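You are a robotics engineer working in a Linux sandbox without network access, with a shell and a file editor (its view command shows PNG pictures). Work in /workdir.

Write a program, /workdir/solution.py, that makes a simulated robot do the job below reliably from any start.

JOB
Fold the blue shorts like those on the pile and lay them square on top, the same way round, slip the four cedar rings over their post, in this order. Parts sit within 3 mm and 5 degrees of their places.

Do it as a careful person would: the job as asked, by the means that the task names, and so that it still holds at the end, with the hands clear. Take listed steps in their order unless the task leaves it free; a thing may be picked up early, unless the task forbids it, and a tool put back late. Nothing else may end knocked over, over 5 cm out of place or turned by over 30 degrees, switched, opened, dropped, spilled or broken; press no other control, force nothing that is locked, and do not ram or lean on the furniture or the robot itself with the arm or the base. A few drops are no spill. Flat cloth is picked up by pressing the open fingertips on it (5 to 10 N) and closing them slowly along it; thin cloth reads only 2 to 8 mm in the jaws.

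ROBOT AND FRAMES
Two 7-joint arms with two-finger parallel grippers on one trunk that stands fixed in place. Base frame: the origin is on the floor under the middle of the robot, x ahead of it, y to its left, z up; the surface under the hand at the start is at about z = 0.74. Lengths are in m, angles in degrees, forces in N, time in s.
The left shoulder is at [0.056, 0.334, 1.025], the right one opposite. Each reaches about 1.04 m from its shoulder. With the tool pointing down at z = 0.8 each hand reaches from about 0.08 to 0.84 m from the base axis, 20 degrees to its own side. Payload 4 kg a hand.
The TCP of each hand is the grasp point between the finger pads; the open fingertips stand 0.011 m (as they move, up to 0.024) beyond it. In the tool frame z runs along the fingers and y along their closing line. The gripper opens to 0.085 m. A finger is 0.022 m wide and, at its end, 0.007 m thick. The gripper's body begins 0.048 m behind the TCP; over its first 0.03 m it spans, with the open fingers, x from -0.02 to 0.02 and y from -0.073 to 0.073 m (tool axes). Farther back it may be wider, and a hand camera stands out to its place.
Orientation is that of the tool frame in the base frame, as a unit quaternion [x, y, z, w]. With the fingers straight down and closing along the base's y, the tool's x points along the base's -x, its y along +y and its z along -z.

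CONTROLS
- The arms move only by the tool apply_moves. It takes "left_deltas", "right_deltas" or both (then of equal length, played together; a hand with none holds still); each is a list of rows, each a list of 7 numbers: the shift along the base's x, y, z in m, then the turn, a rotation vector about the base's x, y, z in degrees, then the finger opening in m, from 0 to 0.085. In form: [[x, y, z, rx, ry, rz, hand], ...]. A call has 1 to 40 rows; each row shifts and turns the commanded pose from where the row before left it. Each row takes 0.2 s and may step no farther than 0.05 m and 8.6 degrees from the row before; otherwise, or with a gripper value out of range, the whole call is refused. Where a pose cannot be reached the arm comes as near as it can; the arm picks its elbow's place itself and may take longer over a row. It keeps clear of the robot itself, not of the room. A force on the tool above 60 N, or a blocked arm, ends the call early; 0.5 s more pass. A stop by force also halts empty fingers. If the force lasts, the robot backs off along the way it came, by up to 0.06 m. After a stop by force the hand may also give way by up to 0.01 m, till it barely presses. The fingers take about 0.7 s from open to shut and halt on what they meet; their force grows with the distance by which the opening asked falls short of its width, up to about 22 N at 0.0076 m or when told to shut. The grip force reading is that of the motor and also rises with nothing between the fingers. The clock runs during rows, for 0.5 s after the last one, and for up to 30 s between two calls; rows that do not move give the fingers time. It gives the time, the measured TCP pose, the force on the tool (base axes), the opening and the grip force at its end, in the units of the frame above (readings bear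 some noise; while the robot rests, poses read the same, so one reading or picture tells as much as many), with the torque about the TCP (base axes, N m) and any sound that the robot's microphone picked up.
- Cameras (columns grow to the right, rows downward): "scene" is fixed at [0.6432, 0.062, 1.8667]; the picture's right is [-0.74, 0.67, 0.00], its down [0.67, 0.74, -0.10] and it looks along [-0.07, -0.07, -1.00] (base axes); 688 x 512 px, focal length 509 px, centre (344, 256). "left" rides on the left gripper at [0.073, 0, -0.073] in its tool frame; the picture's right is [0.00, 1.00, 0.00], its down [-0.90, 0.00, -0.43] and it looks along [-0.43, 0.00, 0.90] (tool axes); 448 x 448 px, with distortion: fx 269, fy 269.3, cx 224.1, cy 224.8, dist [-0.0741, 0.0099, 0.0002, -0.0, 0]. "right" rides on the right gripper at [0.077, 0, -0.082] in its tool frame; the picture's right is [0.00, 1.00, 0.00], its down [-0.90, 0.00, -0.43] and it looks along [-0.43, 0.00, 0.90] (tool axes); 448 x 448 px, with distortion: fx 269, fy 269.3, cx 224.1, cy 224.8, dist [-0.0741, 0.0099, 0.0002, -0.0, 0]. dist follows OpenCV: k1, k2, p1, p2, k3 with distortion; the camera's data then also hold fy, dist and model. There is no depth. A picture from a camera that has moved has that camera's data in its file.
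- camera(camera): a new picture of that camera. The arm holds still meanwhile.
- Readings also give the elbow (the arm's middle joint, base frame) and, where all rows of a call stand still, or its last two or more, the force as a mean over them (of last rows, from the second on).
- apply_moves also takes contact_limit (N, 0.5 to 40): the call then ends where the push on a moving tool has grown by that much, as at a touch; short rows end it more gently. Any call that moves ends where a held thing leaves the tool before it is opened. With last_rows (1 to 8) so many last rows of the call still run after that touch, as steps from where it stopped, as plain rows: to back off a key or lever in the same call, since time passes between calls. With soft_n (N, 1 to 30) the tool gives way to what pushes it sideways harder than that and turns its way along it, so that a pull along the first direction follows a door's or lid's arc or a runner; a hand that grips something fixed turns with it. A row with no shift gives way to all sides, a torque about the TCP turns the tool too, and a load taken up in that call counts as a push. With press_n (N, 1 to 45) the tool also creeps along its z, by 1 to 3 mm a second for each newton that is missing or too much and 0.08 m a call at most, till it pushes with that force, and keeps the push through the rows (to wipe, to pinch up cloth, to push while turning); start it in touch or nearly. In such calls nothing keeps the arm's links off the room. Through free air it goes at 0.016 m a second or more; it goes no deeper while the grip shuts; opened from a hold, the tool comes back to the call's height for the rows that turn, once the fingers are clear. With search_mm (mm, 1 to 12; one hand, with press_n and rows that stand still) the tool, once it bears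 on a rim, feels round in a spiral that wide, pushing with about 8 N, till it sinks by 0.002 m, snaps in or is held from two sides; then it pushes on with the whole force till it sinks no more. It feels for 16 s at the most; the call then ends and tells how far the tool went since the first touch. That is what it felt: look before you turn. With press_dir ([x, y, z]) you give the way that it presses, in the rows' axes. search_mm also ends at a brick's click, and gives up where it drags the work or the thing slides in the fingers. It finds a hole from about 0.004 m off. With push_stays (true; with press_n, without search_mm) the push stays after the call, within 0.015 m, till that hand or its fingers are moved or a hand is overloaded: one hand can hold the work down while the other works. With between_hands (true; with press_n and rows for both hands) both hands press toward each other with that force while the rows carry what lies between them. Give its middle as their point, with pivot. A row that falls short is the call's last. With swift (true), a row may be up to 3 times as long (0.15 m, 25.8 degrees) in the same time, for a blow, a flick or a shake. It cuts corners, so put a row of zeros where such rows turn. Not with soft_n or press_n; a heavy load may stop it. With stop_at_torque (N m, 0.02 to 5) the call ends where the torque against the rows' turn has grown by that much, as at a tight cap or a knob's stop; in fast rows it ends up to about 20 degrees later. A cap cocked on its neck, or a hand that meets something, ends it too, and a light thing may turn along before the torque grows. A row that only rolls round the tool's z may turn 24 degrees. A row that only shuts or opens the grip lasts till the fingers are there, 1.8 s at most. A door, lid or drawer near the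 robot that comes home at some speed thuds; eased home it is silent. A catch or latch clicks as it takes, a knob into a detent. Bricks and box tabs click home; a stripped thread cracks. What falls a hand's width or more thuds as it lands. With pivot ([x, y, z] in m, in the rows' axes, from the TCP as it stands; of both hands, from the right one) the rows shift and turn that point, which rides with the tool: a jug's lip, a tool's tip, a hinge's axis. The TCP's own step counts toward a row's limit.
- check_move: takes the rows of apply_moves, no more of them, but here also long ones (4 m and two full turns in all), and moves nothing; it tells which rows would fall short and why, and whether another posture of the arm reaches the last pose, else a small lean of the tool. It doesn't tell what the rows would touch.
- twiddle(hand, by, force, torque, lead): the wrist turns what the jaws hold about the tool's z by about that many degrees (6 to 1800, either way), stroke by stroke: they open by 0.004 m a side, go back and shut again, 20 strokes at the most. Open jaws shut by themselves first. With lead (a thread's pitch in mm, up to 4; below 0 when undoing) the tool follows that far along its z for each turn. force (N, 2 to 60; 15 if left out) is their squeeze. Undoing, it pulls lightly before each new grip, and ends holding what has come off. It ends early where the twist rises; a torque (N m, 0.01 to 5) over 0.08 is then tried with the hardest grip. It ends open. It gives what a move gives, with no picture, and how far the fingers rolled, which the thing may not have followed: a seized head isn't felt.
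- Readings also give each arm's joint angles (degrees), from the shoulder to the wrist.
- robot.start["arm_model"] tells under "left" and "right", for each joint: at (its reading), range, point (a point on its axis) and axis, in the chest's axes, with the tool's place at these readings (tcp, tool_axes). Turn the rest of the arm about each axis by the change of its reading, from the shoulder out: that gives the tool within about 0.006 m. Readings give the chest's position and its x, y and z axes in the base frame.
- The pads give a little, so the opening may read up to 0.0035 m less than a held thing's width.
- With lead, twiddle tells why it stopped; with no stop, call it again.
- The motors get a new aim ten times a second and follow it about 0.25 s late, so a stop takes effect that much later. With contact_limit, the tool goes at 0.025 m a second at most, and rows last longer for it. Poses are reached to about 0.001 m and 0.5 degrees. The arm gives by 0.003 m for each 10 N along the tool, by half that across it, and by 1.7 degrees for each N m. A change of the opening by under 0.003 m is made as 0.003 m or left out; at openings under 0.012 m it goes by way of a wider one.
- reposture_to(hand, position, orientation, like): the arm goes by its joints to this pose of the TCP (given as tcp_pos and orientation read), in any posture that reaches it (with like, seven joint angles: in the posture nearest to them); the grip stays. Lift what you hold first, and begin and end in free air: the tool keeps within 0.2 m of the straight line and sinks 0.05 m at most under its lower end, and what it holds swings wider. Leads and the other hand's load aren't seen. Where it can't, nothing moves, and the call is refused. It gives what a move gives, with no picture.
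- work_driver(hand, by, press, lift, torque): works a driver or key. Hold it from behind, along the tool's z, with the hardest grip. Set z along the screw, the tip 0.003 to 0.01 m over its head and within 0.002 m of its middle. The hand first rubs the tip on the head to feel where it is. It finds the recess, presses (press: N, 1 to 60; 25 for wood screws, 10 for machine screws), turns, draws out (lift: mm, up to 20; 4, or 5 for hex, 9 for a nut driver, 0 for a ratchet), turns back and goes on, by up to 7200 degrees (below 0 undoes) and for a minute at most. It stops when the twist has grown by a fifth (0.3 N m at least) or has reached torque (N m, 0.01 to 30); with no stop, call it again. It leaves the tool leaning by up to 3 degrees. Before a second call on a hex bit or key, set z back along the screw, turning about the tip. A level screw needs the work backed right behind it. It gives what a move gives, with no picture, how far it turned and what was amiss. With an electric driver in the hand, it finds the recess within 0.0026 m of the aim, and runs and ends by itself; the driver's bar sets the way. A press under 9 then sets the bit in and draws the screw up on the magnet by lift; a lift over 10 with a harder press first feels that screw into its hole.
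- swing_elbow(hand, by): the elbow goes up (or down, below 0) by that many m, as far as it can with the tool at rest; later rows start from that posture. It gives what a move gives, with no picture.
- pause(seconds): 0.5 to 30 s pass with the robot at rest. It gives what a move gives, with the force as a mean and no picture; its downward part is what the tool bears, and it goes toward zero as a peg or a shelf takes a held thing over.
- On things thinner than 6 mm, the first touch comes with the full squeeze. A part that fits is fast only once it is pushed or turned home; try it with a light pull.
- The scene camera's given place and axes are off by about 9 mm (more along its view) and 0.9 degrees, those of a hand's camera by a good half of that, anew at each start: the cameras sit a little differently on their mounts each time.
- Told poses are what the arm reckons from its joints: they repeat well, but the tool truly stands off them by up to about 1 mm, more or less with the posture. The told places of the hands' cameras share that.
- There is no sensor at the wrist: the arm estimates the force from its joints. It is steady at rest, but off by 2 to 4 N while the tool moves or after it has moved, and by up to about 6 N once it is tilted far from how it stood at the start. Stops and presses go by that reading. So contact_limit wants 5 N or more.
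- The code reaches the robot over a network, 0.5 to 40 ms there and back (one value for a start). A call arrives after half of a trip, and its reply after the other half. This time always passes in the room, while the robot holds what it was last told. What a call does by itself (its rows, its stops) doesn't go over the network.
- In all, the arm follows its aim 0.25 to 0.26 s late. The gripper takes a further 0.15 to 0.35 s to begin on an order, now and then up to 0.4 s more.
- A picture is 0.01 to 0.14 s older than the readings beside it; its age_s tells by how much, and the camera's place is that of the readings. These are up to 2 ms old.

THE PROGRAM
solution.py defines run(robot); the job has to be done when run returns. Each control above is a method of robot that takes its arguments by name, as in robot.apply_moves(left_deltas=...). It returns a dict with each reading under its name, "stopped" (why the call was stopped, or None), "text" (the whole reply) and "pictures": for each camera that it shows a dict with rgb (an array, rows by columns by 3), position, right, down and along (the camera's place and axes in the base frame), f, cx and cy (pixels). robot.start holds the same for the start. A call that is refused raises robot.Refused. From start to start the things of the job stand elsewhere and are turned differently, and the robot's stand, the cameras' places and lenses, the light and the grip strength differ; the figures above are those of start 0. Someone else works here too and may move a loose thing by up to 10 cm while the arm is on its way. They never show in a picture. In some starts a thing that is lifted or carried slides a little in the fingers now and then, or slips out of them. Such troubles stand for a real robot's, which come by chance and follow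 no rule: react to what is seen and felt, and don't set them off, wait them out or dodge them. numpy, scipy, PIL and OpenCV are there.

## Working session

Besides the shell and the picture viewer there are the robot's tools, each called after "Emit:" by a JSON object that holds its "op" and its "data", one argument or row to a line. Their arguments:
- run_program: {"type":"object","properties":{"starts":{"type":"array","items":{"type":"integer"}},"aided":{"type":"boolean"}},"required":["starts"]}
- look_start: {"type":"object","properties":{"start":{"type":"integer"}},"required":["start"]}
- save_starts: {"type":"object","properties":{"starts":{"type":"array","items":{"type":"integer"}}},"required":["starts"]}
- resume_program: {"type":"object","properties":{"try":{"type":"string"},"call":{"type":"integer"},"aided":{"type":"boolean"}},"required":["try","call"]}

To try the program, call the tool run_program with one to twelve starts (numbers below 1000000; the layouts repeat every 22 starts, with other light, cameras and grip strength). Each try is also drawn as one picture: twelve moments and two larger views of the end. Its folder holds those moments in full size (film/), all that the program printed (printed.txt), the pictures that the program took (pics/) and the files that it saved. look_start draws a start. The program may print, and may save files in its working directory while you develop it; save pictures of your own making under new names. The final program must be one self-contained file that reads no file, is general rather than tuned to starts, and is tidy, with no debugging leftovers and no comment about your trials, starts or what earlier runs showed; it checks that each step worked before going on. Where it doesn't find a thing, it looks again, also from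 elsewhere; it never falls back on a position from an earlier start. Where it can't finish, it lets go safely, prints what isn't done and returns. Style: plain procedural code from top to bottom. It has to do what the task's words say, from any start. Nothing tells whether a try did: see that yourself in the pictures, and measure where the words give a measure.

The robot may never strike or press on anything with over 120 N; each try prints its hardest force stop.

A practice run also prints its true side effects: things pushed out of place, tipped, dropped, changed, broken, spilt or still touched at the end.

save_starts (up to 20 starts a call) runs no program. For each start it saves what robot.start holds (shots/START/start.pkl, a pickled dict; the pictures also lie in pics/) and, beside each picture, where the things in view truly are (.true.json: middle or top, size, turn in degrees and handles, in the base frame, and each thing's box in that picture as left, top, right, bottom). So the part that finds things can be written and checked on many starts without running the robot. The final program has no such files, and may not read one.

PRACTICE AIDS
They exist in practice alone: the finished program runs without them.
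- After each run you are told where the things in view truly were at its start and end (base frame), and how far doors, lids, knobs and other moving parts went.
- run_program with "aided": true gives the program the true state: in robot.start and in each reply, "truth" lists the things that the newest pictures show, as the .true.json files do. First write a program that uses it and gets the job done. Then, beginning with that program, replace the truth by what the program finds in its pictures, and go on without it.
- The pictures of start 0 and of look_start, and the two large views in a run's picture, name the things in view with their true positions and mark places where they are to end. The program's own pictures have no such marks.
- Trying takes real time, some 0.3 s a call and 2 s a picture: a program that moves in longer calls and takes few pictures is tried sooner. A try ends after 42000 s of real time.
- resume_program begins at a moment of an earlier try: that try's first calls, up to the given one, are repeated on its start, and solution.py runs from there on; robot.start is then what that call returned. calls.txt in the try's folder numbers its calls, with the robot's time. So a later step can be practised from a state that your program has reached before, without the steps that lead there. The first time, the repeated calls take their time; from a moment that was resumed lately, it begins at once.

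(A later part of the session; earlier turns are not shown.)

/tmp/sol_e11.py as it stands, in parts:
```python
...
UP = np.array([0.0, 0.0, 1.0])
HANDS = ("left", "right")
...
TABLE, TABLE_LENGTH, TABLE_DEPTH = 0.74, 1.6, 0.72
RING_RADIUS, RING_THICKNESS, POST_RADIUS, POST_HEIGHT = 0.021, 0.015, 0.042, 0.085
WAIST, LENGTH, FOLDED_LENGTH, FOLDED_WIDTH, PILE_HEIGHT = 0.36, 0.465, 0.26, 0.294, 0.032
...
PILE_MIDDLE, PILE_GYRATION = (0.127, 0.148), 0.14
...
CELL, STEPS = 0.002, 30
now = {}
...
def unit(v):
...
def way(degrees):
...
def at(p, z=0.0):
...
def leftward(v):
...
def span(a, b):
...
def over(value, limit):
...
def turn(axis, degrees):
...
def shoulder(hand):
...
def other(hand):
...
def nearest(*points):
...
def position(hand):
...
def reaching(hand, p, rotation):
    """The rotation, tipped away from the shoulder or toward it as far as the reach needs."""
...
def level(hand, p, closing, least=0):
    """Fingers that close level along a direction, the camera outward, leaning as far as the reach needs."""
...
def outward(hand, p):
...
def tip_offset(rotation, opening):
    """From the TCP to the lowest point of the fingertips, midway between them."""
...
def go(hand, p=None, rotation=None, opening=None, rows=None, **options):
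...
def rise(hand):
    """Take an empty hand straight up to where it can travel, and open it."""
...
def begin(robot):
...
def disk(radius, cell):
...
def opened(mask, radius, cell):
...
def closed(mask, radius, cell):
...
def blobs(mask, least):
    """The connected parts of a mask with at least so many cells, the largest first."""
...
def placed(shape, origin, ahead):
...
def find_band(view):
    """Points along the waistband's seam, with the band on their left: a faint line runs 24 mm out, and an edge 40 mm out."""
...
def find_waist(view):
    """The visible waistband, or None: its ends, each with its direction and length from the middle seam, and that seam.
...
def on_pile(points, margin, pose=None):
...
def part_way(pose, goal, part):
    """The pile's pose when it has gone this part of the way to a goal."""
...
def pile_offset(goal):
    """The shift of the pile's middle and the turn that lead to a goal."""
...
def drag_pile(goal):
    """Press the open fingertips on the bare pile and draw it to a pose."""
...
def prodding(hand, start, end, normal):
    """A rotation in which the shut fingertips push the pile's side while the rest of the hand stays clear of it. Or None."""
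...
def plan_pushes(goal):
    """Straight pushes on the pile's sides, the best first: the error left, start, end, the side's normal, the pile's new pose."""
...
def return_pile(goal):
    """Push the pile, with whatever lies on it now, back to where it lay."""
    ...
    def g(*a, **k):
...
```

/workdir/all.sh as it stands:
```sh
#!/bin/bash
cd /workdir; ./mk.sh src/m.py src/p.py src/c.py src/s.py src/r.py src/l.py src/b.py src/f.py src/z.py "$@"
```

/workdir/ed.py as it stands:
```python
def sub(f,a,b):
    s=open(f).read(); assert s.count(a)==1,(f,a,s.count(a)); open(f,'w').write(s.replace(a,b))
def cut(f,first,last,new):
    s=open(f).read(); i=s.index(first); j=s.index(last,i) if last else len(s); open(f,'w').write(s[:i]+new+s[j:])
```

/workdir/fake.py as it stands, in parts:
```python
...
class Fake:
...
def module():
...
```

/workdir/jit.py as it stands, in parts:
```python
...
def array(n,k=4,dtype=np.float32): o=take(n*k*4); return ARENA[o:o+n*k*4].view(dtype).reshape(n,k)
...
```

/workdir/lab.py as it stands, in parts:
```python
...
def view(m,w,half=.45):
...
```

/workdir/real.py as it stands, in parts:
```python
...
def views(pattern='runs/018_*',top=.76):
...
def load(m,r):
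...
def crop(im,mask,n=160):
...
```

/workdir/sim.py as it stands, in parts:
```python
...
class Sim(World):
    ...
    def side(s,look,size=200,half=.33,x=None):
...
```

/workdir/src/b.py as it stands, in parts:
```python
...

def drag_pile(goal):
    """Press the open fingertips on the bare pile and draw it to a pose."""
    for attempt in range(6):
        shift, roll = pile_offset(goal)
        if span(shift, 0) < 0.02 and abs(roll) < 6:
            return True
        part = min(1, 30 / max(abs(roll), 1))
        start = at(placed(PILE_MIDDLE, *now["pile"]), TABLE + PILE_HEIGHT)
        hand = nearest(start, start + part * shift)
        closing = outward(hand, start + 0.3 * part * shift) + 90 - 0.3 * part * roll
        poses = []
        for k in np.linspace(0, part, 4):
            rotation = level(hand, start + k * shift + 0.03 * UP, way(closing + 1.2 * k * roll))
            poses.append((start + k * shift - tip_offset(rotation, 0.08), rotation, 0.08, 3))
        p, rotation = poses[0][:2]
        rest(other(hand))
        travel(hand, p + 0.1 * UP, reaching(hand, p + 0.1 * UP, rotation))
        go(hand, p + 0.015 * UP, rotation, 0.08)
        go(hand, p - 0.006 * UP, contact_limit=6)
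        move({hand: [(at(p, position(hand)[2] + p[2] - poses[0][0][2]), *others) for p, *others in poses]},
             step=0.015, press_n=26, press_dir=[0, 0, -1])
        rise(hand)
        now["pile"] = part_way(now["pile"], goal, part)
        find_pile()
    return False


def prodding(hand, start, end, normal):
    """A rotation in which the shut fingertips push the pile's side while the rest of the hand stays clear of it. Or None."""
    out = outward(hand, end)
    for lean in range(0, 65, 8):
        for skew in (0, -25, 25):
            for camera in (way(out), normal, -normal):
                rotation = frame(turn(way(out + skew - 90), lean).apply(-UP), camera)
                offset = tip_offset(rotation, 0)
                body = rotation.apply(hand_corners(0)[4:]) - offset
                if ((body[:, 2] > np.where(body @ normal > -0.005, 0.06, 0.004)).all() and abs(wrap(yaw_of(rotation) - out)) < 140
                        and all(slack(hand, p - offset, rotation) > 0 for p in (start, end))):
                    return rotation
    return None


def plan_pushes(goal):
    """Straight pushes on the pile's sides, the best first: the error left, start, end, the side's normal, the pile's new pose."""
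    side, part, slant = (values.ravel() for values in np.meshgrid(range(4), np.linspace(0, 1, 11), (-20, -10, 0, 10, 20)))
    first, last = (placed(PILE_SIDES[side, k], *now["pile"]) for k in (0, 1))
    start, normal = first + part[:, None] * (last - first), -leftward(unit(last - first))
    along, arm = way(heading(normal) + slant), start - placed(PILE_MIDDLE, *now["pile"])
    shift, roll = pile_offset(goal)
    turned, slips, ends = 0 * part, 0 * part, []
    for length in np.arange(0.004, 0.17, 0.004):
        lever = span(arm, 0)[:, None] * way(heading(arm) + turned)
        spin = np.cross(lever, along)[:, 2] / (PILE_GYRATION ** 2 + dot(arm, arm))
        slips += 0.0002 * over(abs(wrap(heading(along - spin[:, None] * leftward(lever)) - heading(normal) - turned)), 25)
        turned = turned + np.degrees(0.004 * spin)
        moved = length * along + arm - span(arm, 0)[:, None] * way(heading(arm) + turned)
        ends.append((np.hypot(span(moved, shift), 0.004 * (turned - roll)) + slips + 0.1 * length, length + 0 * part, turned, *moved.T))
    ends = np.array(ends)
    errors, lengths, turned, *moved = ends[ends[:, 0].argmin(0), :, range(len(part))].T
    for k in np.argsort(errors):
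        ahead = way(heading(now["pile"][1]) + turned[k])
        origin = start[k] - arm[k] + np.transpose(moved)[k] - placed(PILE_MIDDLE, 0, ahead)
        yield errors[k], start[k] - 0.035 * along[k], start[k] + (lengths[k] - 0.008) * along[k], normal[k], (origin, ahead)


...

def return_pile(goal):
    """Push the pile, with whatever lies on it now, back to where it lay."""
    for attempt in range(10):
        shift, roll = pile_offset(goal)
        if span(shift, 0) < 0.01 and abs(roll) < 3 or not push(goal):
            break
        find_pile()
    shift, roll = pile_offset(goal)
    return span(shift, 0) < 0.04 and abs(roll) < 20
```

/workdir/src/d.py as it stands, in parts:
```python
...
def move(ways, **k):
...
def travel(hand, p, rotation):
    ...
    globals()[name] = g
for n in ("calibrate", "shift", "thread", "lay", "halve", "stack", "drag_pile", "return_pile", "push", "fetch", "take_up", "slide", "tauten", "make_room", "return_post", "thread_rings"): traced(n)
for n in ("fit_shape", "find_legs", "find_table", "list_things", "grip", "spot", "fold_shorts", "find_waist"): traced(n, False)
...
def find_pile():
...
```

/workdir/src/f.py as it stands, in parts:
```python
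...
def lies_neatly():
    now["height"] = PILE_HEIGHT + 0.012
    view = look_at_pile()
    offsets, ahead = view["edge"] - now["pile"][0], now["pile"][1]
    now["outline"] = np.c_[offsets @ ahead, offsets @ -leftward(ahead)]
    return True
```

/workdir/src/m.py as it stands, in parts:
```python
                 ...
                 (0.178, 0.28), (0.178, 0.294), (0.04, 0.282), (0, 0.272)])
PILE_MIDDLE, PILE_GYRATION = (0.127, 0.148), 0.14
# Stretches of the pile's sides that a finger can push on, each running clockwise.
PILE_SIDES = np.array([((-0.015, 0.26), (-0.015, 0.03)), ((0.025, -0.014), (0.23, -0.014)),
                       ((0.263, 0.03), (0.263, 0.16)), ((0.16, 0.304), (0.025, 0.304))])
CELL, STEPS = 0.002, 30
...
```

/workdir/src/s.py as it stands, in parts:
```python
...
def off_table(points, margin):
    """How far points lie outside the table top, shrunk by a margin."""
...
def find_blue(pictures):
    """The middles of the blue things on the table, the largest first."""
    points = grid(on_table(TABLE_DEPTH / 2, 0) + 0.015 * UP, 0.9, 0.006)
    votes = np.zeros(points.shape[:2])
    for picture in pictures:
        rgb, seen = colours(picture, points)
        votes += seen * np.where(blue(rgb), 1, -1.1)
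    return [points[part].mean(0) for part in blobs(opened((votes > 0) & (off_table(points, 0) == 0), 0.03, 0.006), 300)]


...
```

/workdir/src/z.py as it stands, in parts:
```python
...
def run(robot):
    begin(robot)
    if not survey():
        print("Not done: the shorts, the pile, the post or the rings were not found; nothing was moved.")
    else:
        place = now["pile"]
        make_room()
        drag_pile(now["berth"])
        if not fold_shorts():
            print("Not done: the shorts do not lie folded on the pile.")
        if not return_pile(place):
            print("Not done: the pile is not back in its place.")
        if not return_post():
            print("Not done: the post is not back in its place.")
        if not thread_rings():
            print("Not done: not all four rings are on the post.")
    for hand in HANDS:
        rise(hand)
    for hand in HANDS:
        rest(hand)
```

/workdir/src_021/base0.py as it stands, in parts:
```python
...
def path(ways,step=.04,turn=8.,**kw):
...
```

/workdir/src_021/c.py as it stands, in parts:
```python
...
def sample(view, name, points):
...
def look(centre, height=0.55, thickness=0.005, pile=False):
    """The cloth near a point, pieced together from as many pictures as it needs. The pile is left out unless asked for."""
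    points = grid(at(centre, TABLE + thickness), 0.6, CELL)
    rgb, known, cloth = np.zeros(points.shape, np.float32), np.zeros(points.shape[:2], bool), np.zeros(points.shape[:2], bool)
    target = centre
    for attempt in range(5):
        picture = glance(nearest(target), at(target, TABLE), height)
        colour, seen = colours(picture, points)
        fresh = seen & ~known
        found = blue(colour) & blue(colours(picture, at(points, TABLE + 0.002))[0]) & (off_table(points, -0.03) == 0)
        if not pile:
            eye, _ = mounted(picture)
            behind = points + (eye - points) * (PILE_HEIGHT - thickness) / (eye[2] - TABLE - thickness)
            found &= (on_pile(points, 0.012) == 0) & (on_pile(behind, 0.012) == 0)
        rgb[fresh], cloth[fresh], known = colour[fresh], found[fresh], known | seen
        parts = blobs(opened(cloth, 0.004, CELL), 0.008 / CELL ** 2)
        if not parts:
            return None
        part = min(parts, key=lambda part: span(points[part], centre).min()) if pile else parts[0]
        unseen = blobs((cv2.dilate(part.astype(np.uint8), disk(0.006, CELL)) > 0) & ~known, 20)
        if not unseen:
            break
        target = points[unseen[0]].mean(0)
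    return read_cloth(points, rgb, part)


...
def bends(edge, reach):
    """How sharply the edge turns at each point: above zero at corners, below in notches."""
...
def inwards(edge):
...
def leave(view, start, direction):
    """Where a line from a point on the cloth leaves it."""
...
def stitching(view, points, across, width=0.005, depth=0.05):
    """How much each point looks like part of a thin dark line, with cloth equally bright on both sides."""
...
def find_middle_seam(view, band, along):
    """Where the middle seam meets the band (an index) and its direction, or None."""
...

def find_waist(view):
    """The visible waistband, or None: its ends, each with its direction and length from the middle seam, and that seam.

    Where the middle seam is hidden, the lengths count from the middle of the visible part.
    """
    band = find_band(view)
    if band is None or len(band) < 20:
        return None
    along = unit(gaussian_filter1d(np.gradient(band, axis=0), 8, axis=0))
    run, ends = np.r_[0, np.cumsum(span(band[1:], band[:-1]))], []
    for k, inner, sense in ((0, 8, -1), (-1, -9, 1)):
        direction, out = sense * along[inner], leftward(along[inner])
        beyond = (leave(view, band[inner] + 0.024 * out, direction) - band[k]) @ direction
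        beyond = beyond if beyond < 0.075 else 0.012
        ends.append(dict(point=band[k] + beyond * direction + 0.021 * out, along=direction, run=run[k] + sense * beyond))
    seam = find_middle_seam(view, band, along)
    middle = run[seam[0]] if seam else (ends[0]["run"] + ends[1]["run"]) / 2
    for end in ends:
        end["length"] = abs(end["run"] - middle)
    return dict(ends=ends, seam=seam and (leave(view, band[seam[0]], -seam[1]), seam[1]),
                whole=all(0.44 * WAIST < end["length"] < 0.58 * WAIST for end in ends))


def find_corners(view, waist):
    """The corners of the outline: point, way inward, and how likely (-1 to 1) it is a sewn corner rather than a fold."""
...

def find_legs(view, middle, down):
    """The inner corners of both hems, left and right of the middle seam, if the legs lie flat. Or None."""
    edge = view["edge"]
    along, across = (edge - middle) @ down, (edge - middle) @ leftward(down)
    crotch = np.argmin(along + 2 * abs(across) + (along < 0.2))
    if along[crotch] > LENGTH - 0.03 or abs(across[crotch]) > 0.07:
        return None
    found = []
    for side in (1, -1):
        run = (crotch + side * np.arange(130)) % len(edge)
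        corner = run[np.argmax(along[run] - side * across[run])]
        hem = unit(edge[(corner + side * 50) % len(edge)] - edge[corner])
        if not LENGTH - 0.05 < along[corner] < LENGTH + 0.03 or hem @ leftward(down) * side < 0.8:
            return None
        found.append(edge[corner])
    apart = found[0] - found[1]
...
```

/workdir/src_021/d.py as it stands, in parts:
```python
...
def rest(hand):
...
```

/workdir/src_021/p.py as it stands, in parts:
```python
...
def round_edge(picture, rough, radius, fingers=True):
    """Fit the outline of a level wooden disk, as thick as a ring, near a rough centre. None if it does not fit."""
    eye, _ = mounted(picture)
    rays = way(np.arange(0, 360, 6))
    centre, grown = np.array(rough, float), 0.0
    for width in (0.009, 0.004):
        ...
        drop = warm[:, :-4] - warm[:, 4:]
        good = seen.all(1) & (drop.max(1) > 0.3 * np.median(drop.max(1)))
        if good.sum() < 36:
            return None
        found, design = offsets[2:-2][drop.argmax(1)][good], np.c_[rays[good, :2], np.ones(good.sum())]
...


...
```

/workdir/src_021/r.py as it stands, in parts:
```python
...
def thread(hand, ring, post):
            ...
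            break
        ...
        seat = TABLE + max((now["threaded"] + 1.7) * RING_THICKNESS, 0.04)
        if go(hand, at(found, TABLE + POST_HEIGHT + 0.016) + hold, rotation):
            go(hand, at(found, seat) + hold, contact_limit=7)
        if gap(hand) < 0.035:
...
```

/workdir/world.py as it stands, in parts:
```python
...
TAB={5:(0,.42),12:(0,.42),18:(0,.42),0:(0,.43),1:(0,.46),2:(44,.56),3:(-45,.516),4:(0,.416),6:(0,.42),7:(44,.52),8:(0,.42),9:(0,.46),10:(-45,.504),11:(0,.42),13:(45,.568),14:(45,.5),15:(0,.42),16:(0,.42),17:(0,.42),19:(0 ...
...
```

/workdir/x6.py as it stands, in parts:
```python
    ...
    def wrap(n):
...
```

View /workdir/v/a.png

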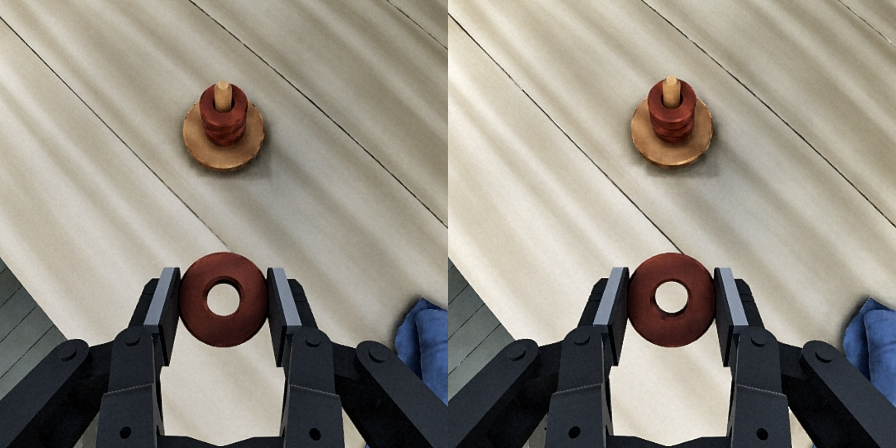

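```bash
cd /workdir && cat > /tmp/e4.py <<'EOF'
import sys; sys.path.insert(0,'/workdir')
from ed import *
M,P,C,S,R,B,Z=('src/%s.py'%c for c in 'mpcsrbz')
sub(P,"        if good.sum() < 36:","        good &= rays @ unit(slant) < (0.8 if radius > RING_RADIUS else 2)\n        if good.sum() < 32:")
sub(R,'''    for attempt in range(5):
        roll = turn(UP, wrap(outward(hand, post["place"])''','''    for nudge in 0.002 * np.array([0, 1, 1, 1, 1])[:, None] * way(outward(hand, post["place"]) + np.array([0, 180, 0, 90, 270])):
        roll = turn(UP, wrap(outward(hand, post["place"])''')
sub(R,"TABLE + POST_HEIGHT + 0.016) + hold, rotation)","TABLE + POST_HEIGHT + 0.016) + hold + nudge, rotation)")
sub(R,"go(hand, at(found, seat) + hold, contact_limit=7)","go(hand, at(found, seat) + hold + nudge, contact_limit=7)")
sub(C,'''        parts = blobs(opened(cloth, 0.004, CELL), 0.008 / CELL ** 2)''','''        parts = blobs(opened(cloth, 0.04 if pile else 0.004, CELL), 0.008 / CELL ** 2)''')
sub(C,'''        part = min(parts, key=lambda part: span(points[part], centre).min()) if pile else parts[0]
''','''        part = parts[0]
        if pile:
            core = min(parts, key=lambda part: span(points[part], centre).min())
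            part = opened(cloth, 0.004, CELL) & (cv2.dilate(core.astype(np.uint8), disk(0.02, CELL)) > 0)
''')
sub(S,'''    return [points[part].mean(0) for part in blobs(opened((votes > 0) & (off_table(points, 0) == 0), 0.03, 0.006), 300)]''',
'''    cloth = closed((votes > 0) & (off_table(points, 0) == 0), 0.006, 0.006).astype(np.uint8)
    parts = max((blobs(cv2.erode(cloth, disk(depth, 0.006)), 15) for depth in (0.03, 0.05, 0.07)), key=lambda parts: min(len(parts), 2))
    return [points[part].mean(0) for part in parts]''')
sub(M,"(0.127, 0.148), 0.14","(0.127, 0.145), 0.09")
sub(M,"((0.263, 0.03), (0.263, 0.16)), ((0.16, 0.304), (0.025, 0.304))","((0.255, 0.03), (0.255, 0.16)), ((0.16, 0.281), (0.025, 0.281))")
cut(B,'def drag_pile(','def prodding(','''def pile_error(goal):
    shift, roll = pile_offset(goal)
    return np.hypot(span(shift, 0), 0.003 * roll)


def drag(goal):
    """Press the open fingertips on the bare pile and draw it toward a pose."""
    shift, roll = pile_offset(goal)
    part = min(1, 30 / max(abs(roll), 1))
    start = at(placed(PILE_MIDDLE, *now["pile"]), TABLE + PILE_HEIGHT)
    hand = nearest(start, start + part * shift)
    closing = outward(hand, start + 0.3 * part * shift) + 90 - 0.3 * part * roll
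    poses = []
    for k in np.linspace(0, part, 4):
        rotation = level(hand, start + k * shift + 0.03 * UP, way(closing + 1.2 * k * roll))
        poses.append((start + k * shift - tip_offset(rotation, 0.08), rotation, 0.08, 3))
    p, rotation = poses[0][:2]
    rest(other(hand))
    travel(hand, p + 0.1 * UP, reaching(hand, p + 0.1 * UP, rotation))
    go(hand, p + 0.015 * UP, rotation, 0.08)
    go(hand, p - 0.006 * UP, contact_limit=6)
    sunk = (position(hand) - p)[2] * UP
    move({hand: [(q + sunk, *others) for q, *others in poses]}, step=0.015, press_n=26, press_dir=[0, 0, -1])
    rise(hand)
    now["pile"] = part_way(now["pile"], goal, part)
    return True


''')
sub(B,"0.004 * (turned - roll))","0.003 * (turned - roll))")
sub(B,'''    shift, roll = pile_offset(goal)
    for error, start, end, normal, pose in plan_pushes(goal):
        for hand in sorted(HANDS, key=lambda hand: span(end, shoulder(hand))):
            rotation = prodding(hand, start, end, normal) if error < np.hypot(span(shift, 0), 0.004 * roll) - 0.002 else None
''','''    obstacles = np.vstack([now["shorts"], *(thing["place"] for thing in now["things"])])
    for error, start, end, normal, pose in plan_pushes(goal):
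        worthwhile = error < pile_error(goal) - 0.002 and span(obstacles, start - 0.03 * normal).min() > 0.07
        for hand in sorted(HANDS, key=lambda hand: span(end, shoulder(hand))) if worthwhile else []:
            rotation = prodding(hand, start, end, normal)
''')
cut(B,'def return_pile(',None,'''def move_pile(goal, tolerance, bare):
    """Bring the pile to a pose, looking after each stroke. With the shorts on it, it is only pushed from the side."""
    for attempt in range(8):
        before = now["pile"]
        stroke = drag if bare and span(pile_offset(goal)[0], 0) > 0.04 else push
        if pile_error(goal) < tolerance or not stroke(goal):
            break
        find_pile()
        if pile_error(before) < 0.003:
            break
    return pile_error(goal) < 0.045
''')
sub(Z,'drag_pile(now["berth"])','move_pile(now["berth"], 0.025, True)')
sub(Z,'return_pile(place)','move_pile(place, 0.012, False)')
sub('src/d.py','"drag_pile", "return_pile", "push"','"move_pile", "drag", "push"')
sub('src/f.py','''    now["height"] = PILE_HEIGHT + 0.012
''','''    now.update(height=PILE_HEIGHT + 0.012, shorts=placed(PILE_MIDDLE, *now["pile"])[None])
''')
EOF
python3 /tmp/e4.py && ./all.sh && python3 t9.py 8 | sed -n '6,20p'; cat > t10.py <<'EOF'
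import pickle,glob,numpy as np,sys,cv2
from fake import module,Fake
from world import TAB
m=module(); m.begin(Fake(0))
for st in (13,2,3,7,10,20,0,8,17,4,14,6):
    W=glob.glob(f'runs/022_start{st}/world.pkl'); w=pickle.load(open(W[0],'rb')); m.now.update(table=w['table'],mount=w['mount'])
    P=[pickle.load(open(f'runs/022_start{st}/s00{k}.pkl','rb'))['pic'] for k in (1,2,3,4)]
    print(st,np.round([p[:2] for p in m.find_blue(P)],2).tolist())
EOF
python3 t10.py
```

```text
8 046 ('r', [-1.4, -1.4], [1.7, 1.9], 1, np.float64(0.88))
8 047 ('r', [-0.8, -1.5], [1.9, 2.1], 5, np.float64(0.883))
8 048 ('r', [0.1, -1.3], [3.4, 3.6], 10, np.float64(0.883))
8 049 ('r', [-0.5, -0.7], [2.9, 2.2], 17, np.float64(0.883))
8 050 ('r', [-0.4, -0.3], [3.6, 4.3], 20, np.float64(0.882))
8 056 ('r', [-0.8, -1.9], [3.8, 3.7], 0, np.float64(0.88))
8 057 ('r', [-0.3, -1.5], [2.1, 1.5], 8, np.float64(0.882))
8 058 ('r', [-0.1, -1.5], [3.7, 4.0], 13, np.float64(0.882))
8 059 ('r', [-1.5, -2.1], [4.1, 4.5], 43, np.float64(0.883))
8 060 ('r', [-1.8, -1.8], [2.5, 2.3], 43, np.float64(0.883))
8 066 ('r', [-0.7, -2.0], [4.8, 4.2], 0, np.float64(0.88))
8 067 ('r', [-0.9, -1.5], [2.8, 1.7], 1, np.float64(0.881))
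8 068 ('r', [-1.1, -2.1], [2.1, 2.0], 0, np.float64(0.882))
8 069 ('r', [-0.5, -1.7], [2.5, 2.4], 0, np.float64(0.881))
8 070 ('r', [-0.9, -1.1], [2.9, 3.7], 0, np.float64(0.882))
13 [[0.86, 0.42], [0.57, 0.52]]
2 [[0.86, 0.43], [0.51, 0.61]]
3 [[0.33, -0.85], [0.59, -0.44]]
7 [[0.84, 0.33], [0.5, 0.63]]
10 [[0.27, -0.97], [0.51, -0.51]]
20 [[0.41, -0.79], [0.59, -0.54]]
0 [[0.77, -0.41], [0.65, -0.01]]
8 [[0.72, -0.44], [0.65, -0.11]]
17 [[0.77, -0.5], [0.71, -0.08]]
4 [[0.72, -0.07], [0.63, 0.28]]
14 [[0.9, 0.17], [0.59, 0.49]]
6 [[0.8, -0.33], [0.65, 0.09]]
```

```bash
cd /workdir && cat > /tmp/e5.py <<'EOF'
import sys; sys.path.insert(0,'/workdir')
from ed import *
P='src/p.py'
cut(P,"        good = seen.all(1)","            return None",'''        plain = (abs(rays @ unit(slant) - 0.3) < 0.55) | (radius == RING_RADIUS or span(slant, 0) < 0.002)
        good = plain & seen.all(1) & (drop.max(1) > 0.3 * np.median(drop.max(1)))
        if good.sum() < 0.6 * plain.sum():
''')
sub(P,'''near a rough centre. None if it does not fit."""''','''near a rough centre. None if it does not fit.

    Seen at a slant, the post's foot shows a plain edge only at its sides.
    """''')
sub(P,"rays = way(np.arange(0, 360, 6))","rays = way(np.arange(0, 360, 4))")
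EOF
python3 /tmp/e5.py && ./all.sh && cat > t9.py <<'EOF'
import pickle,glob,numpy as np,sys,cv2
from fake import module,Fake
m=module(); m.begin(Fake(0))
for st in sys.argv[1:]:
  out=[]
  for f in sorted(glob.glob(f'runs/022_start{st}/s*.pkl')):
    d=pickle.load(open(f,'rb')); p=d['pic']
    if not .03<p['gap']<.05: continue
    P=[np.array(t['centre']) for t in d['truth'] if t['name']=='ring post']
    if not P: continue
    m.now['mount'][p['camera']]=d['mount']; q=m.round_edge(p,m.at(P[0],.7475)+[.003,-.002,0],m.POST_RADIUS)
    out.append('-' if q is None else '%.1f'%(m.span(q,P[0])*1e3))
  print(st,*out)
EOF
python3 t9.py 8 10 2 3 7 20 0 17 4 14 6
```

```text
8 0.3 0.3 0.5 0.7 0.6 0.4 0.6 1.4 1.1 0.6 0.8 0.7 0.0 0.3 0.2 1.3 1.4 0.5 0.7 0.5 0.5 1.3 0.6 0.6
10 0.2 0.0 1.3 1.4
2 2.1 1.3 2.3 2.2
3 1.3 1.6 0.8 1.4
7 0.5 0.2 0.5 0.2
20 1.0 0.8 1.2 0.9 0.7
0 2.0 1.4 1.6 1.4
17 1.6 0.9 0.6 0.3
4 0.9 0.2 0.8 0.4
14 1.3 1.3 1.2 0.8
6 0.9 1.6 2.1 0.6
```

```bash
cd /workdir && cat seq.py; python3 ops.py 020 2>/dev/null | cut -c1-420; python3 - <<'EOF'
from real import *
import collections
V=views('runs/0[12][0-9]_*'); print(collections.Counter(v['d'].split('/')[-1][:3] for v in V))
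EOF
```

```text
# views of each run in order, with true corners (hem green, waist red) and the next grips (orange)
import sys,real,re,cv2,numpy as np
from fake import module
m=module(); S=int(sys.argv[2]); N=int(sys.argv[3]); rows=[]
for st in sys.argv[4:]:
    st,*rng=st.split(':'); V=real.views(f'runs/{sys.argv[1]}_start{st}',.79); L=open(V[0]['d']+'/log.txt').read(); ims=[]
    for r in V:
        if r['k']<3 or rng and not int(rng[0])<=r['k']<=int(rng[1]): continue
        v=real.load(m,r); s=v['shade']; hp=s-cv2.GaussianBlur(s,(0,0),4); g=np.clip(150+hp*350+(s-np.median(s[v['mask']>0]))*100,0,255); g[v['mask']==0]=235
        im=cv2.cvtColor(g.astype(np.uint8),cv2.COLOR_GRAY2BGR); px=lambda p:tuple(int(round(x)) for x in ((np.array(p[:2])-v['points'][0,0,:2])/m.CELL)[::-1])
        for k,p in enumerate(r['truth'].get('own_corners') or []): cv2.circle(im,px(p),5,(0,160,0) if k<2 else (0,0,255),2)
        T=L[L.index(f"VIEW {r['k']} "):].split('\nVIEW')[0]; op=re.findall(r'> (open_out|spread|halve|fold_across|stack|take_up|fetch)',T); pre=T.split('< grip')[0].split('\n')[-2] if '< grip' in T else ''
        P=[np.array(eval(p)) for p in re.findall(r'[lr]:(\[.*?\])',pre)]
        for p in P: cv2.drawMarker(im,px(p),(0,140,255),cv2.MARKER_TILTED_CROSS,14,3)
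        im=cv2.resize(real.crop(im,v['mask'],165),(S,S),interpolation=cv2.INTER_AREA); cv2.putText(im,f"{r['name']} {op[-1][:5] if op else ''} {'MISS' if 'grip False' in T else ''}{'SLIP' if 'lay False' in T else ''}",(2,11),0,.38,(0,0,200),1,cv2.LINE_AA); ims.append(im)
    ims+=[ims[0]*0]*(-len(ims)%N); rows+=[np.hstack(ims[k:k+N]) for k in range(0,len(ims),N)]
cv2.imwrite('v/a.png',np.vstack(rows))
0 T! [1] [2] [3] open_@9 MISS [4] open_@16 ! ! w.27 [5] open_@29 ! w.45 [6] sprea@38 w.32 [7] open_@46 w.49 [8] open_@55 w.49 [9] open_@63 w.49 [10] open_@75 w.49 [11] open_@85 w.59 [12] open_@94 w.49 [13] !
1 [1] [2] [3] open_@8 ! w.33 [4] open_@21 ! w.46 [5] open_@30 w.49 [6] open_@37 w.56 [7] open_@44 ! w.47 [8] open_@53 w.49 [9] sprea@63 ! w.3 [10] halve@73 slide@73 slide@74 w.43 [11] [12] open_@86 ! w.46 [13]
2 [1] [2] [3] open_@8 ! w.43 ! ! ! [4] open_@23 ! w.45 ! ! ! [5] open_@34 w.51 ! ! ! [6] open_@45 ! w.41 ! ! ! [7] open_@56 w.49 ! ! ! [8] open_@72 ! w.44 ! ! ! [9] open_@89 fetch@89 ! T! ! MISS [10] open_@90 fetch@90 [11]
3 [1] [2] [3] open_@10 ! w.44 [4] sprea@22 w.32 [5] halve@30 slide@30 slide@31 w.43 [6] fold_@41 [7] [8] stack@46 [9] [10] open_@53 take_@53 ! [11] open_@61 w.49 [12] sprea@75 w.32 [13] halve@85 slide@85 slide@86 w.43 [14] fold_@96 [15] [16] stack@100 [17]
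4
6 [1] [2] ! ! [3] open_@10 ! w.23 [4] open_@22 ! w.38 [5] halve@30 slide@30 slide@31 ! w.42 [6] fold_@40 [7] [8] stack@48 [9]
8 [1] [2] [3] open_@8 ! w.27 [4] open_@20 w.49 [5] sprea@28 ! w.30 [6] halve@36 slide@36 slide@37 w.44 [7] fold_@43 [8] [9] [10] open_@49 ! w.26 [11] open_@62 ! w.22 [12] open_@78 ! w.44 [13] open_@87 ! w.41 [14]
9 [1] [2] ! [3] open_@12 ! w.33 [4] open_@24 ! w.47 [5] open_@33 ! w.41 [6] sprea@41 fetch@41 [7] open_@45 ! w.47 [8] open_@54 w.49 [9] open_@63 MISS [10] open_@67 w.56 [11] open_@78 w.49 [12] open_@89 w.49 [13] !
11 [1] [2] [3] open_@8 ! w.44 [4] sprea@21 w.31 [5] halve@30 slide@30 slide@31 ! w.42 [6] fold_@38 [7] [8] stack@44 [9] [10] take_@55 ! [11] open_@66 ! MISS [12] open_@72 ! w.39 SLIP [13] open_@84 w.49 [14]
14 [1] [2] ! [3] open_@12 ! w.4 [4] open_@22 ! w.45 [5] open_@33 ! w.39 [6] open_@42 ! w.42 [7] open_@52 w.49 [8] open_@62 w.49 [9] open_@75 w.49 [10] open_@88 w.49 [11]
15 [1] [2] ! [3] open_@8 ! w.34 [4] open_@21 w.49 [5] open_@30 ! w.43 [6] open_@38 w.49 [7] sprea@47 ! w.29 [8] halve@54 slide@54 slide@55 w.44 [9] [10] open_@66 ! w.37 [11] open_@79 ! w.45 [12] open_@89 w.51 [13]
17 [1] [2] [3] open_@8 ! w.48 SLIP [4] open_@20 ! w.30 [5] open_@29 ! w.35 [6] open_@37 ! w.45 [7] open_@44 ! w.44 [8] open_@54 w.49 [9] open_@63 w.54 [10] open_@74 w.52 [11] open_@83 w.54 [12] open_@93 w.57 [13] !Traceback (most recent call last):
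  File "<stdin>", line 3, in <module>
  File "/workdir/real.py", line 5, in views
    for l in open(d+'/log.txt'):
             ~~~~^^^^^^^^^^^^^^
FileNotFoundError: [Errno 2] No such file or directory: '/workdir/runs/010_start11/log.txt'
```

```bash
cd /workdir && python3 seq.py 020 200 8 3:3:5 11:3:5 6:3:5 8:3:6 0:3:10 9:3:10 17:3:10 && python3 - <<'EOF'
import re
# pack rows tighter is not needed; just report the size
import cv2; print(cv2.imread('/workdir/v/a.png').shape)
EOF
```

```text
(1400, 1600, 3)
```

View /workdir/v/a.png

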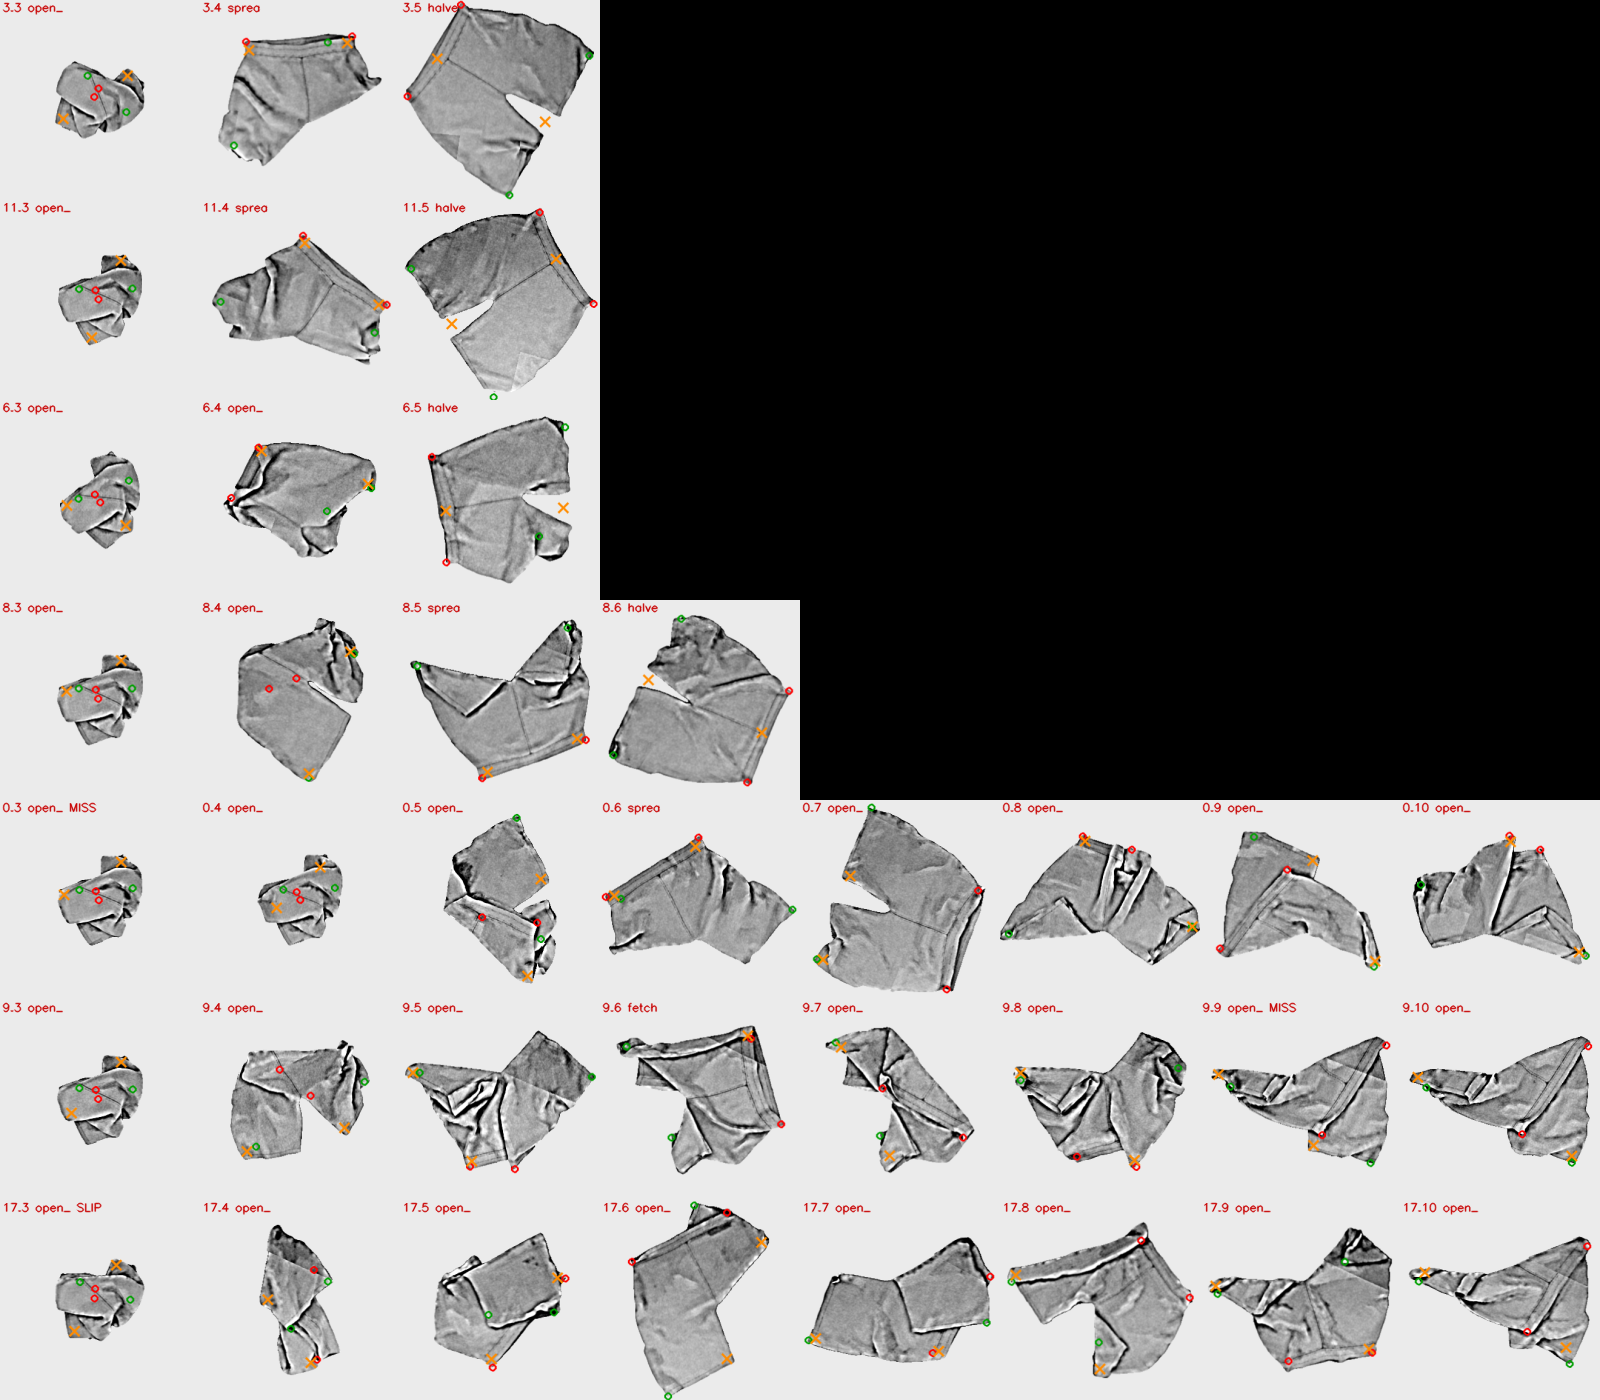

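```bash
cd /workdir && sed -i "s#        for l in open(d+'/log.txt'):#        for l in open(d+'/log.txt') if glob.glob(d+'/log.txt') else []:#" real.py && cat > t11.py <<'EOF'
import sys,real,cv2,numpy as np
from fake import module
m=module(); V={r['d'].split('/')[-1][1:3]+'/'+r['name']:r for r in real.views('runs/0[12][0-9]_*')}; ims=[]; S=int(sys.argv[1]); N=int(sys.argv[2])
for n in sys.argv[3:]:
    r=V[n]; v=real.load(m,r); s=v['shade']; hp=s-cv2.GaussianBlur(s,(0,0),4); g=np.clip(150+hp*350+(s-np.median(s[v['mask']>0]))*150,0,255); g[v['mask']==0]=235
    im=cv2.cvtColor(g.astype(np.uint8),cv2.COLOR_GRAY2BGR); px=lambda p:tuple(int(round(x)) for x in ((np.array(p[:2])-v['points'][0,0,:2])/m.CELL)[::-1])
    for k,p in enumerate(r['truth'].get('own_corners') or []): cv2.circle(im,px(p),4,(0,160,0) if k<2 else (0,0,255),1)
    b=m.find_band(v); w=m.find_waist(v)
    for p in b[::4] if b is not None else []: cv2.circle(im,px(p),1,(255,0,0),-1)
    for e in w['ends'] if w else []: cv2.drawMarker(im,px(e['point']),(0,140,255),cv2.MARKER_TILTED_CROSS,8,2)
    im=cv2.resize(real.crop(im,v['mask'],160),(S,S),interpolation=cv2.INTER_AREA); cv2.putText(im,n+(' %.2f %.2f %s'%(*[e['length'] for e in w['ends']],'S' if w['seam'] else '') if w else ''),(2,11),0,.4,(0,0,200),1,cv2.LINE_AA); ims.append(im)
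ims+=[ims[0]*0]*(-len(ims)%N); cv2.imwrite('v/a.png',np.vstack([np.hstack(ims[k:k+N]) for k in range(0,len(ims),N)]))
print(len(V))
EOF
python3 t11.py 320 4 20/0.7 20/0.8 20/9.5 20/9.9 20/17.8 20/17.9 20/15.5 20/15.6 20/14.9 20/1.6 20/0.11 20/9.8
```

```text
177
```

View /workdir/v/a.png

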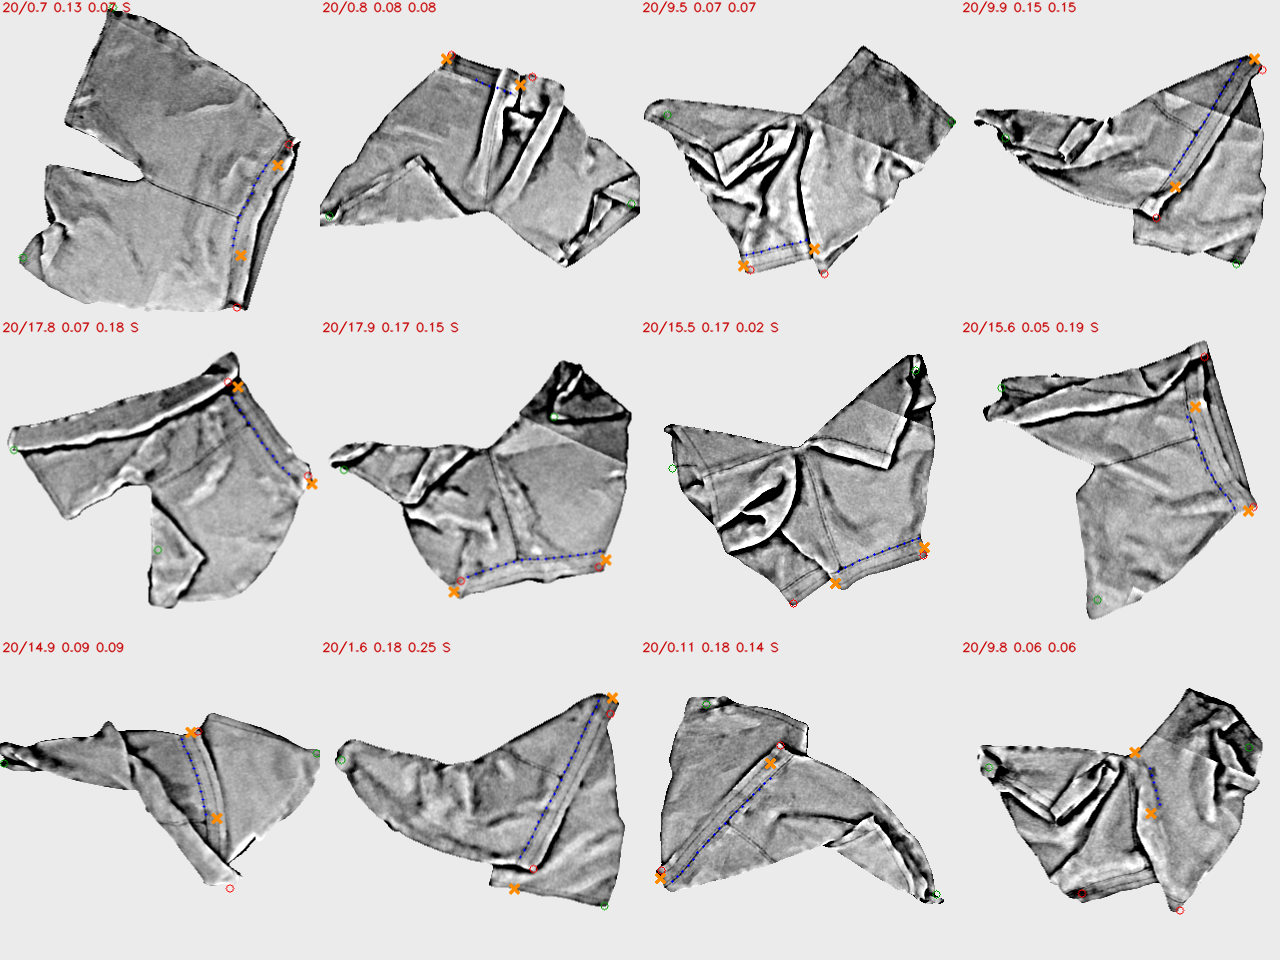

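```bash
cd /workdir && cat > /tmp/e6.py <<'EOF'
import sys; sys.path.insert(0,'/workdir')
from ed import *
C,F='src/c.py','src/f.py'
cut(C,'def find_waist(','def find_legs(','''def find_corners(view):
    """The corners of the outline: point, way inward, and how likely (0 to 1) it is a sewn corner rather than a fold."""
    edge = view["edge"]
    sharp = gaussian_filter1d(bends(edge, 0.025), 2, mode="wrap")
    peaks = (sharp > 35) & (sharp >= np.max([np.roll(sharp, k) for k in range(-15, 16)], 0)) & (on_pile(edge, 0.03) == 0)
    smooth = gaussian_filter1d(edge, 3, axis=0, mode="wrap")
    inward = unit(leftward(np.roll(smooth, -5, 0) - np.roll(smooth, 5, 0)))[:, None]
    line = stitching(view, smooth[:, None] + np.arange(0.013, 0.029, 0.001)[:, None] * inward, inward)
    hem = gaussian_filter1d(line, 8, axis=0, mode="wrap").max(1)
    sewn = np.clip((np.maximum(np.roll(hem, 18), np.roll(hem, -18)) - 0.1) / 0.2, 0, 1) * (sharp > 50)
    return [(edge[k], inwards(edge)[k], sewn[k]) for k in (np.flatnonzero(peaks) if peaks.sum() > 2 else range(0, len(edge), 60))]


def find_waist(view, corners):
    """The visible waistband, its middle seam, and those of its ends that lie at the outline. Or None.

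    Each end is a point to pinch and the direction to close along.
    """
    band = find_band(view)
    if band is None or len(band) < 15:
        return None
    along = unit(gaussian_filter1d(np.gradient(band, axis=0), 8, axis=0))
    run, seam, ends = np.r_[0, np.cumsum(span(band[1:], band[:-1]))], find_middle_seam(view, band, along), []
    for k, inner, sense in ((0, 8, -1), (-1, -9, 1)):
        direction, out = sense * along[inner], leftward(along[inner])
        room = WAIST / 2 - abs(run[k] - run[seam[0]]) if seam else WAIST - run[-1]
        options = []
        for point, inward, _ in corners:
            beyond, aside = (point - band[k]) @ direction, (point - band[k]) @ out - 0.04
            if -0.035 < beyond < room + 0.045 and abs(aside) < 0.04 + 0.35 * over(beyond, 0) and inward @ direction < 0.3:
                options.append((min(beyond, room) - 1.5 * abs(aside), point + 0.028 * inward, inward))
        beyond = (leave(view, band[inner] + 0.024 * out, direction) - band[k]) @ direction
        if beyond < 0.05:
            options.append((beyond + 0.01, band[k] + (beyond - 0.023) * direction + 0.021 * out, direction))
        if options:
            ends.append(max(options, key=lambda option: option[0])[1:])
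    return dict(band=band, ends=ends, seam=seam and (band[seam[0]], seam[1]))


''')
EOF
python3 /tmp/e6.py && ./all.sh && cat > t12.py <<'EOF'
import sys,real,cv2,numpy as np,pickle,collections
from fake import module
from multiprocessing import Pool
m=module(); m.now['pile']=(np.array([9,9,0.]),m.way(0)); V={r['d'].split('/')[-1][1:3]+'/'+r['name']:r for r in real.views('runs/0[12][0-9]_*') if r['k']>2 and r['truth'].get('own_corners') and '/022' not in r['d']}
for r in V.values(): r['z']=dict(r['z'])
def job(n):
    r=V[n]; v=real.load(m,r); T=np.array(r['truth']['own_corners']); C=m.find_corners(v); w=m.find_waist(v,C)
    s=v['shade']; hp=s-cv2.GaussianBlur(s,(0,0),4); g=np.clip(150+hp*350+(s-np.median(s[v['mask']>0]))*150,0,255); g[v['mask']==0]=235
    im=cv2.cvtColor(g.astype(np.uint8),cv2.COLOR_GRAY2BGR); px=lambda p:tuple(int(round(x)) for x in ((np.array(p[:2])-v['points'][0,0,:2])/m.CELL)[::-1])
    for k,p in enumerate(T): cv2.circle(im,px(p),5,(0,160,0) if k<2 else (0,0,255),2)
    for p in w['band'][::3] if w else []: cv2.circle(im,px(p),1,(255,0,0),-1)
    for p,i,sw in C: cv2.circle(im,px(p-.01*i),2+int(2*sw),(200,0,200),-1)
    E=[e[0] for e in w['ends']] if w else []
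    for e in E: cv2.drawMarker(im,px(e),(0,140,255),cv2.MARKER_TILTED_CROSS,12,3)
    exposed=(m.sample(v,'distance',T[2:])>-.03).all() and m.span(T[2],T[3])>.12
    said=len(E)==2 and m.span(*E)>.11; right=said and m.span(np.array(E)[:,None],T[2:]).min(0).max()<.055
    kind='hit' if right else 'wrong' if said and exposed else 'false' if said else 'miss' if exposed else 'none'
    return n,kind,real.crop(im,v['mask'],160),(m.span(*E) if said else 0),bool(w and w['seam'])
if __name__=='__main__':
    with Pool(2) as p: R=p.map(job,list(V))
    print(collections.Counter(r[1] for r in R)); S=int(sys.argv[1]); N=int(sys.argv[2]); ims=[]
    for n,kind,im,d,s in sorted(R,key=lambda r:r[1]):
        if kind in sys.argv[3:]: im=cv2.resize(im,(S,S),interpolation=cv2.INTER_AREA); cv2.putText(im,f"{n} {kind} {d:.2f}{'S'*s}",(2,11),0,.38,(0,0,200),1,cv2.LINE_AA); ims.append(im)
    ims+=[ims[0]*0]*(-len(ims)%N); cv2.imwrite('v/a.png',np.vstack([np.hstack(ims[k:k+N]) for k in range(0,len(ims),N)]))
EOF
export OMP_NUM_THREADS=1; time python3 t12.py 190 8 wrong false miss
```

```text
Counter({'none': 64, 'hit': 55, 'false': 33, 'miss': 19, 'wrong': 6})
real	1m32.016s
user	2m52.786s
sys	0m1.765s
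```

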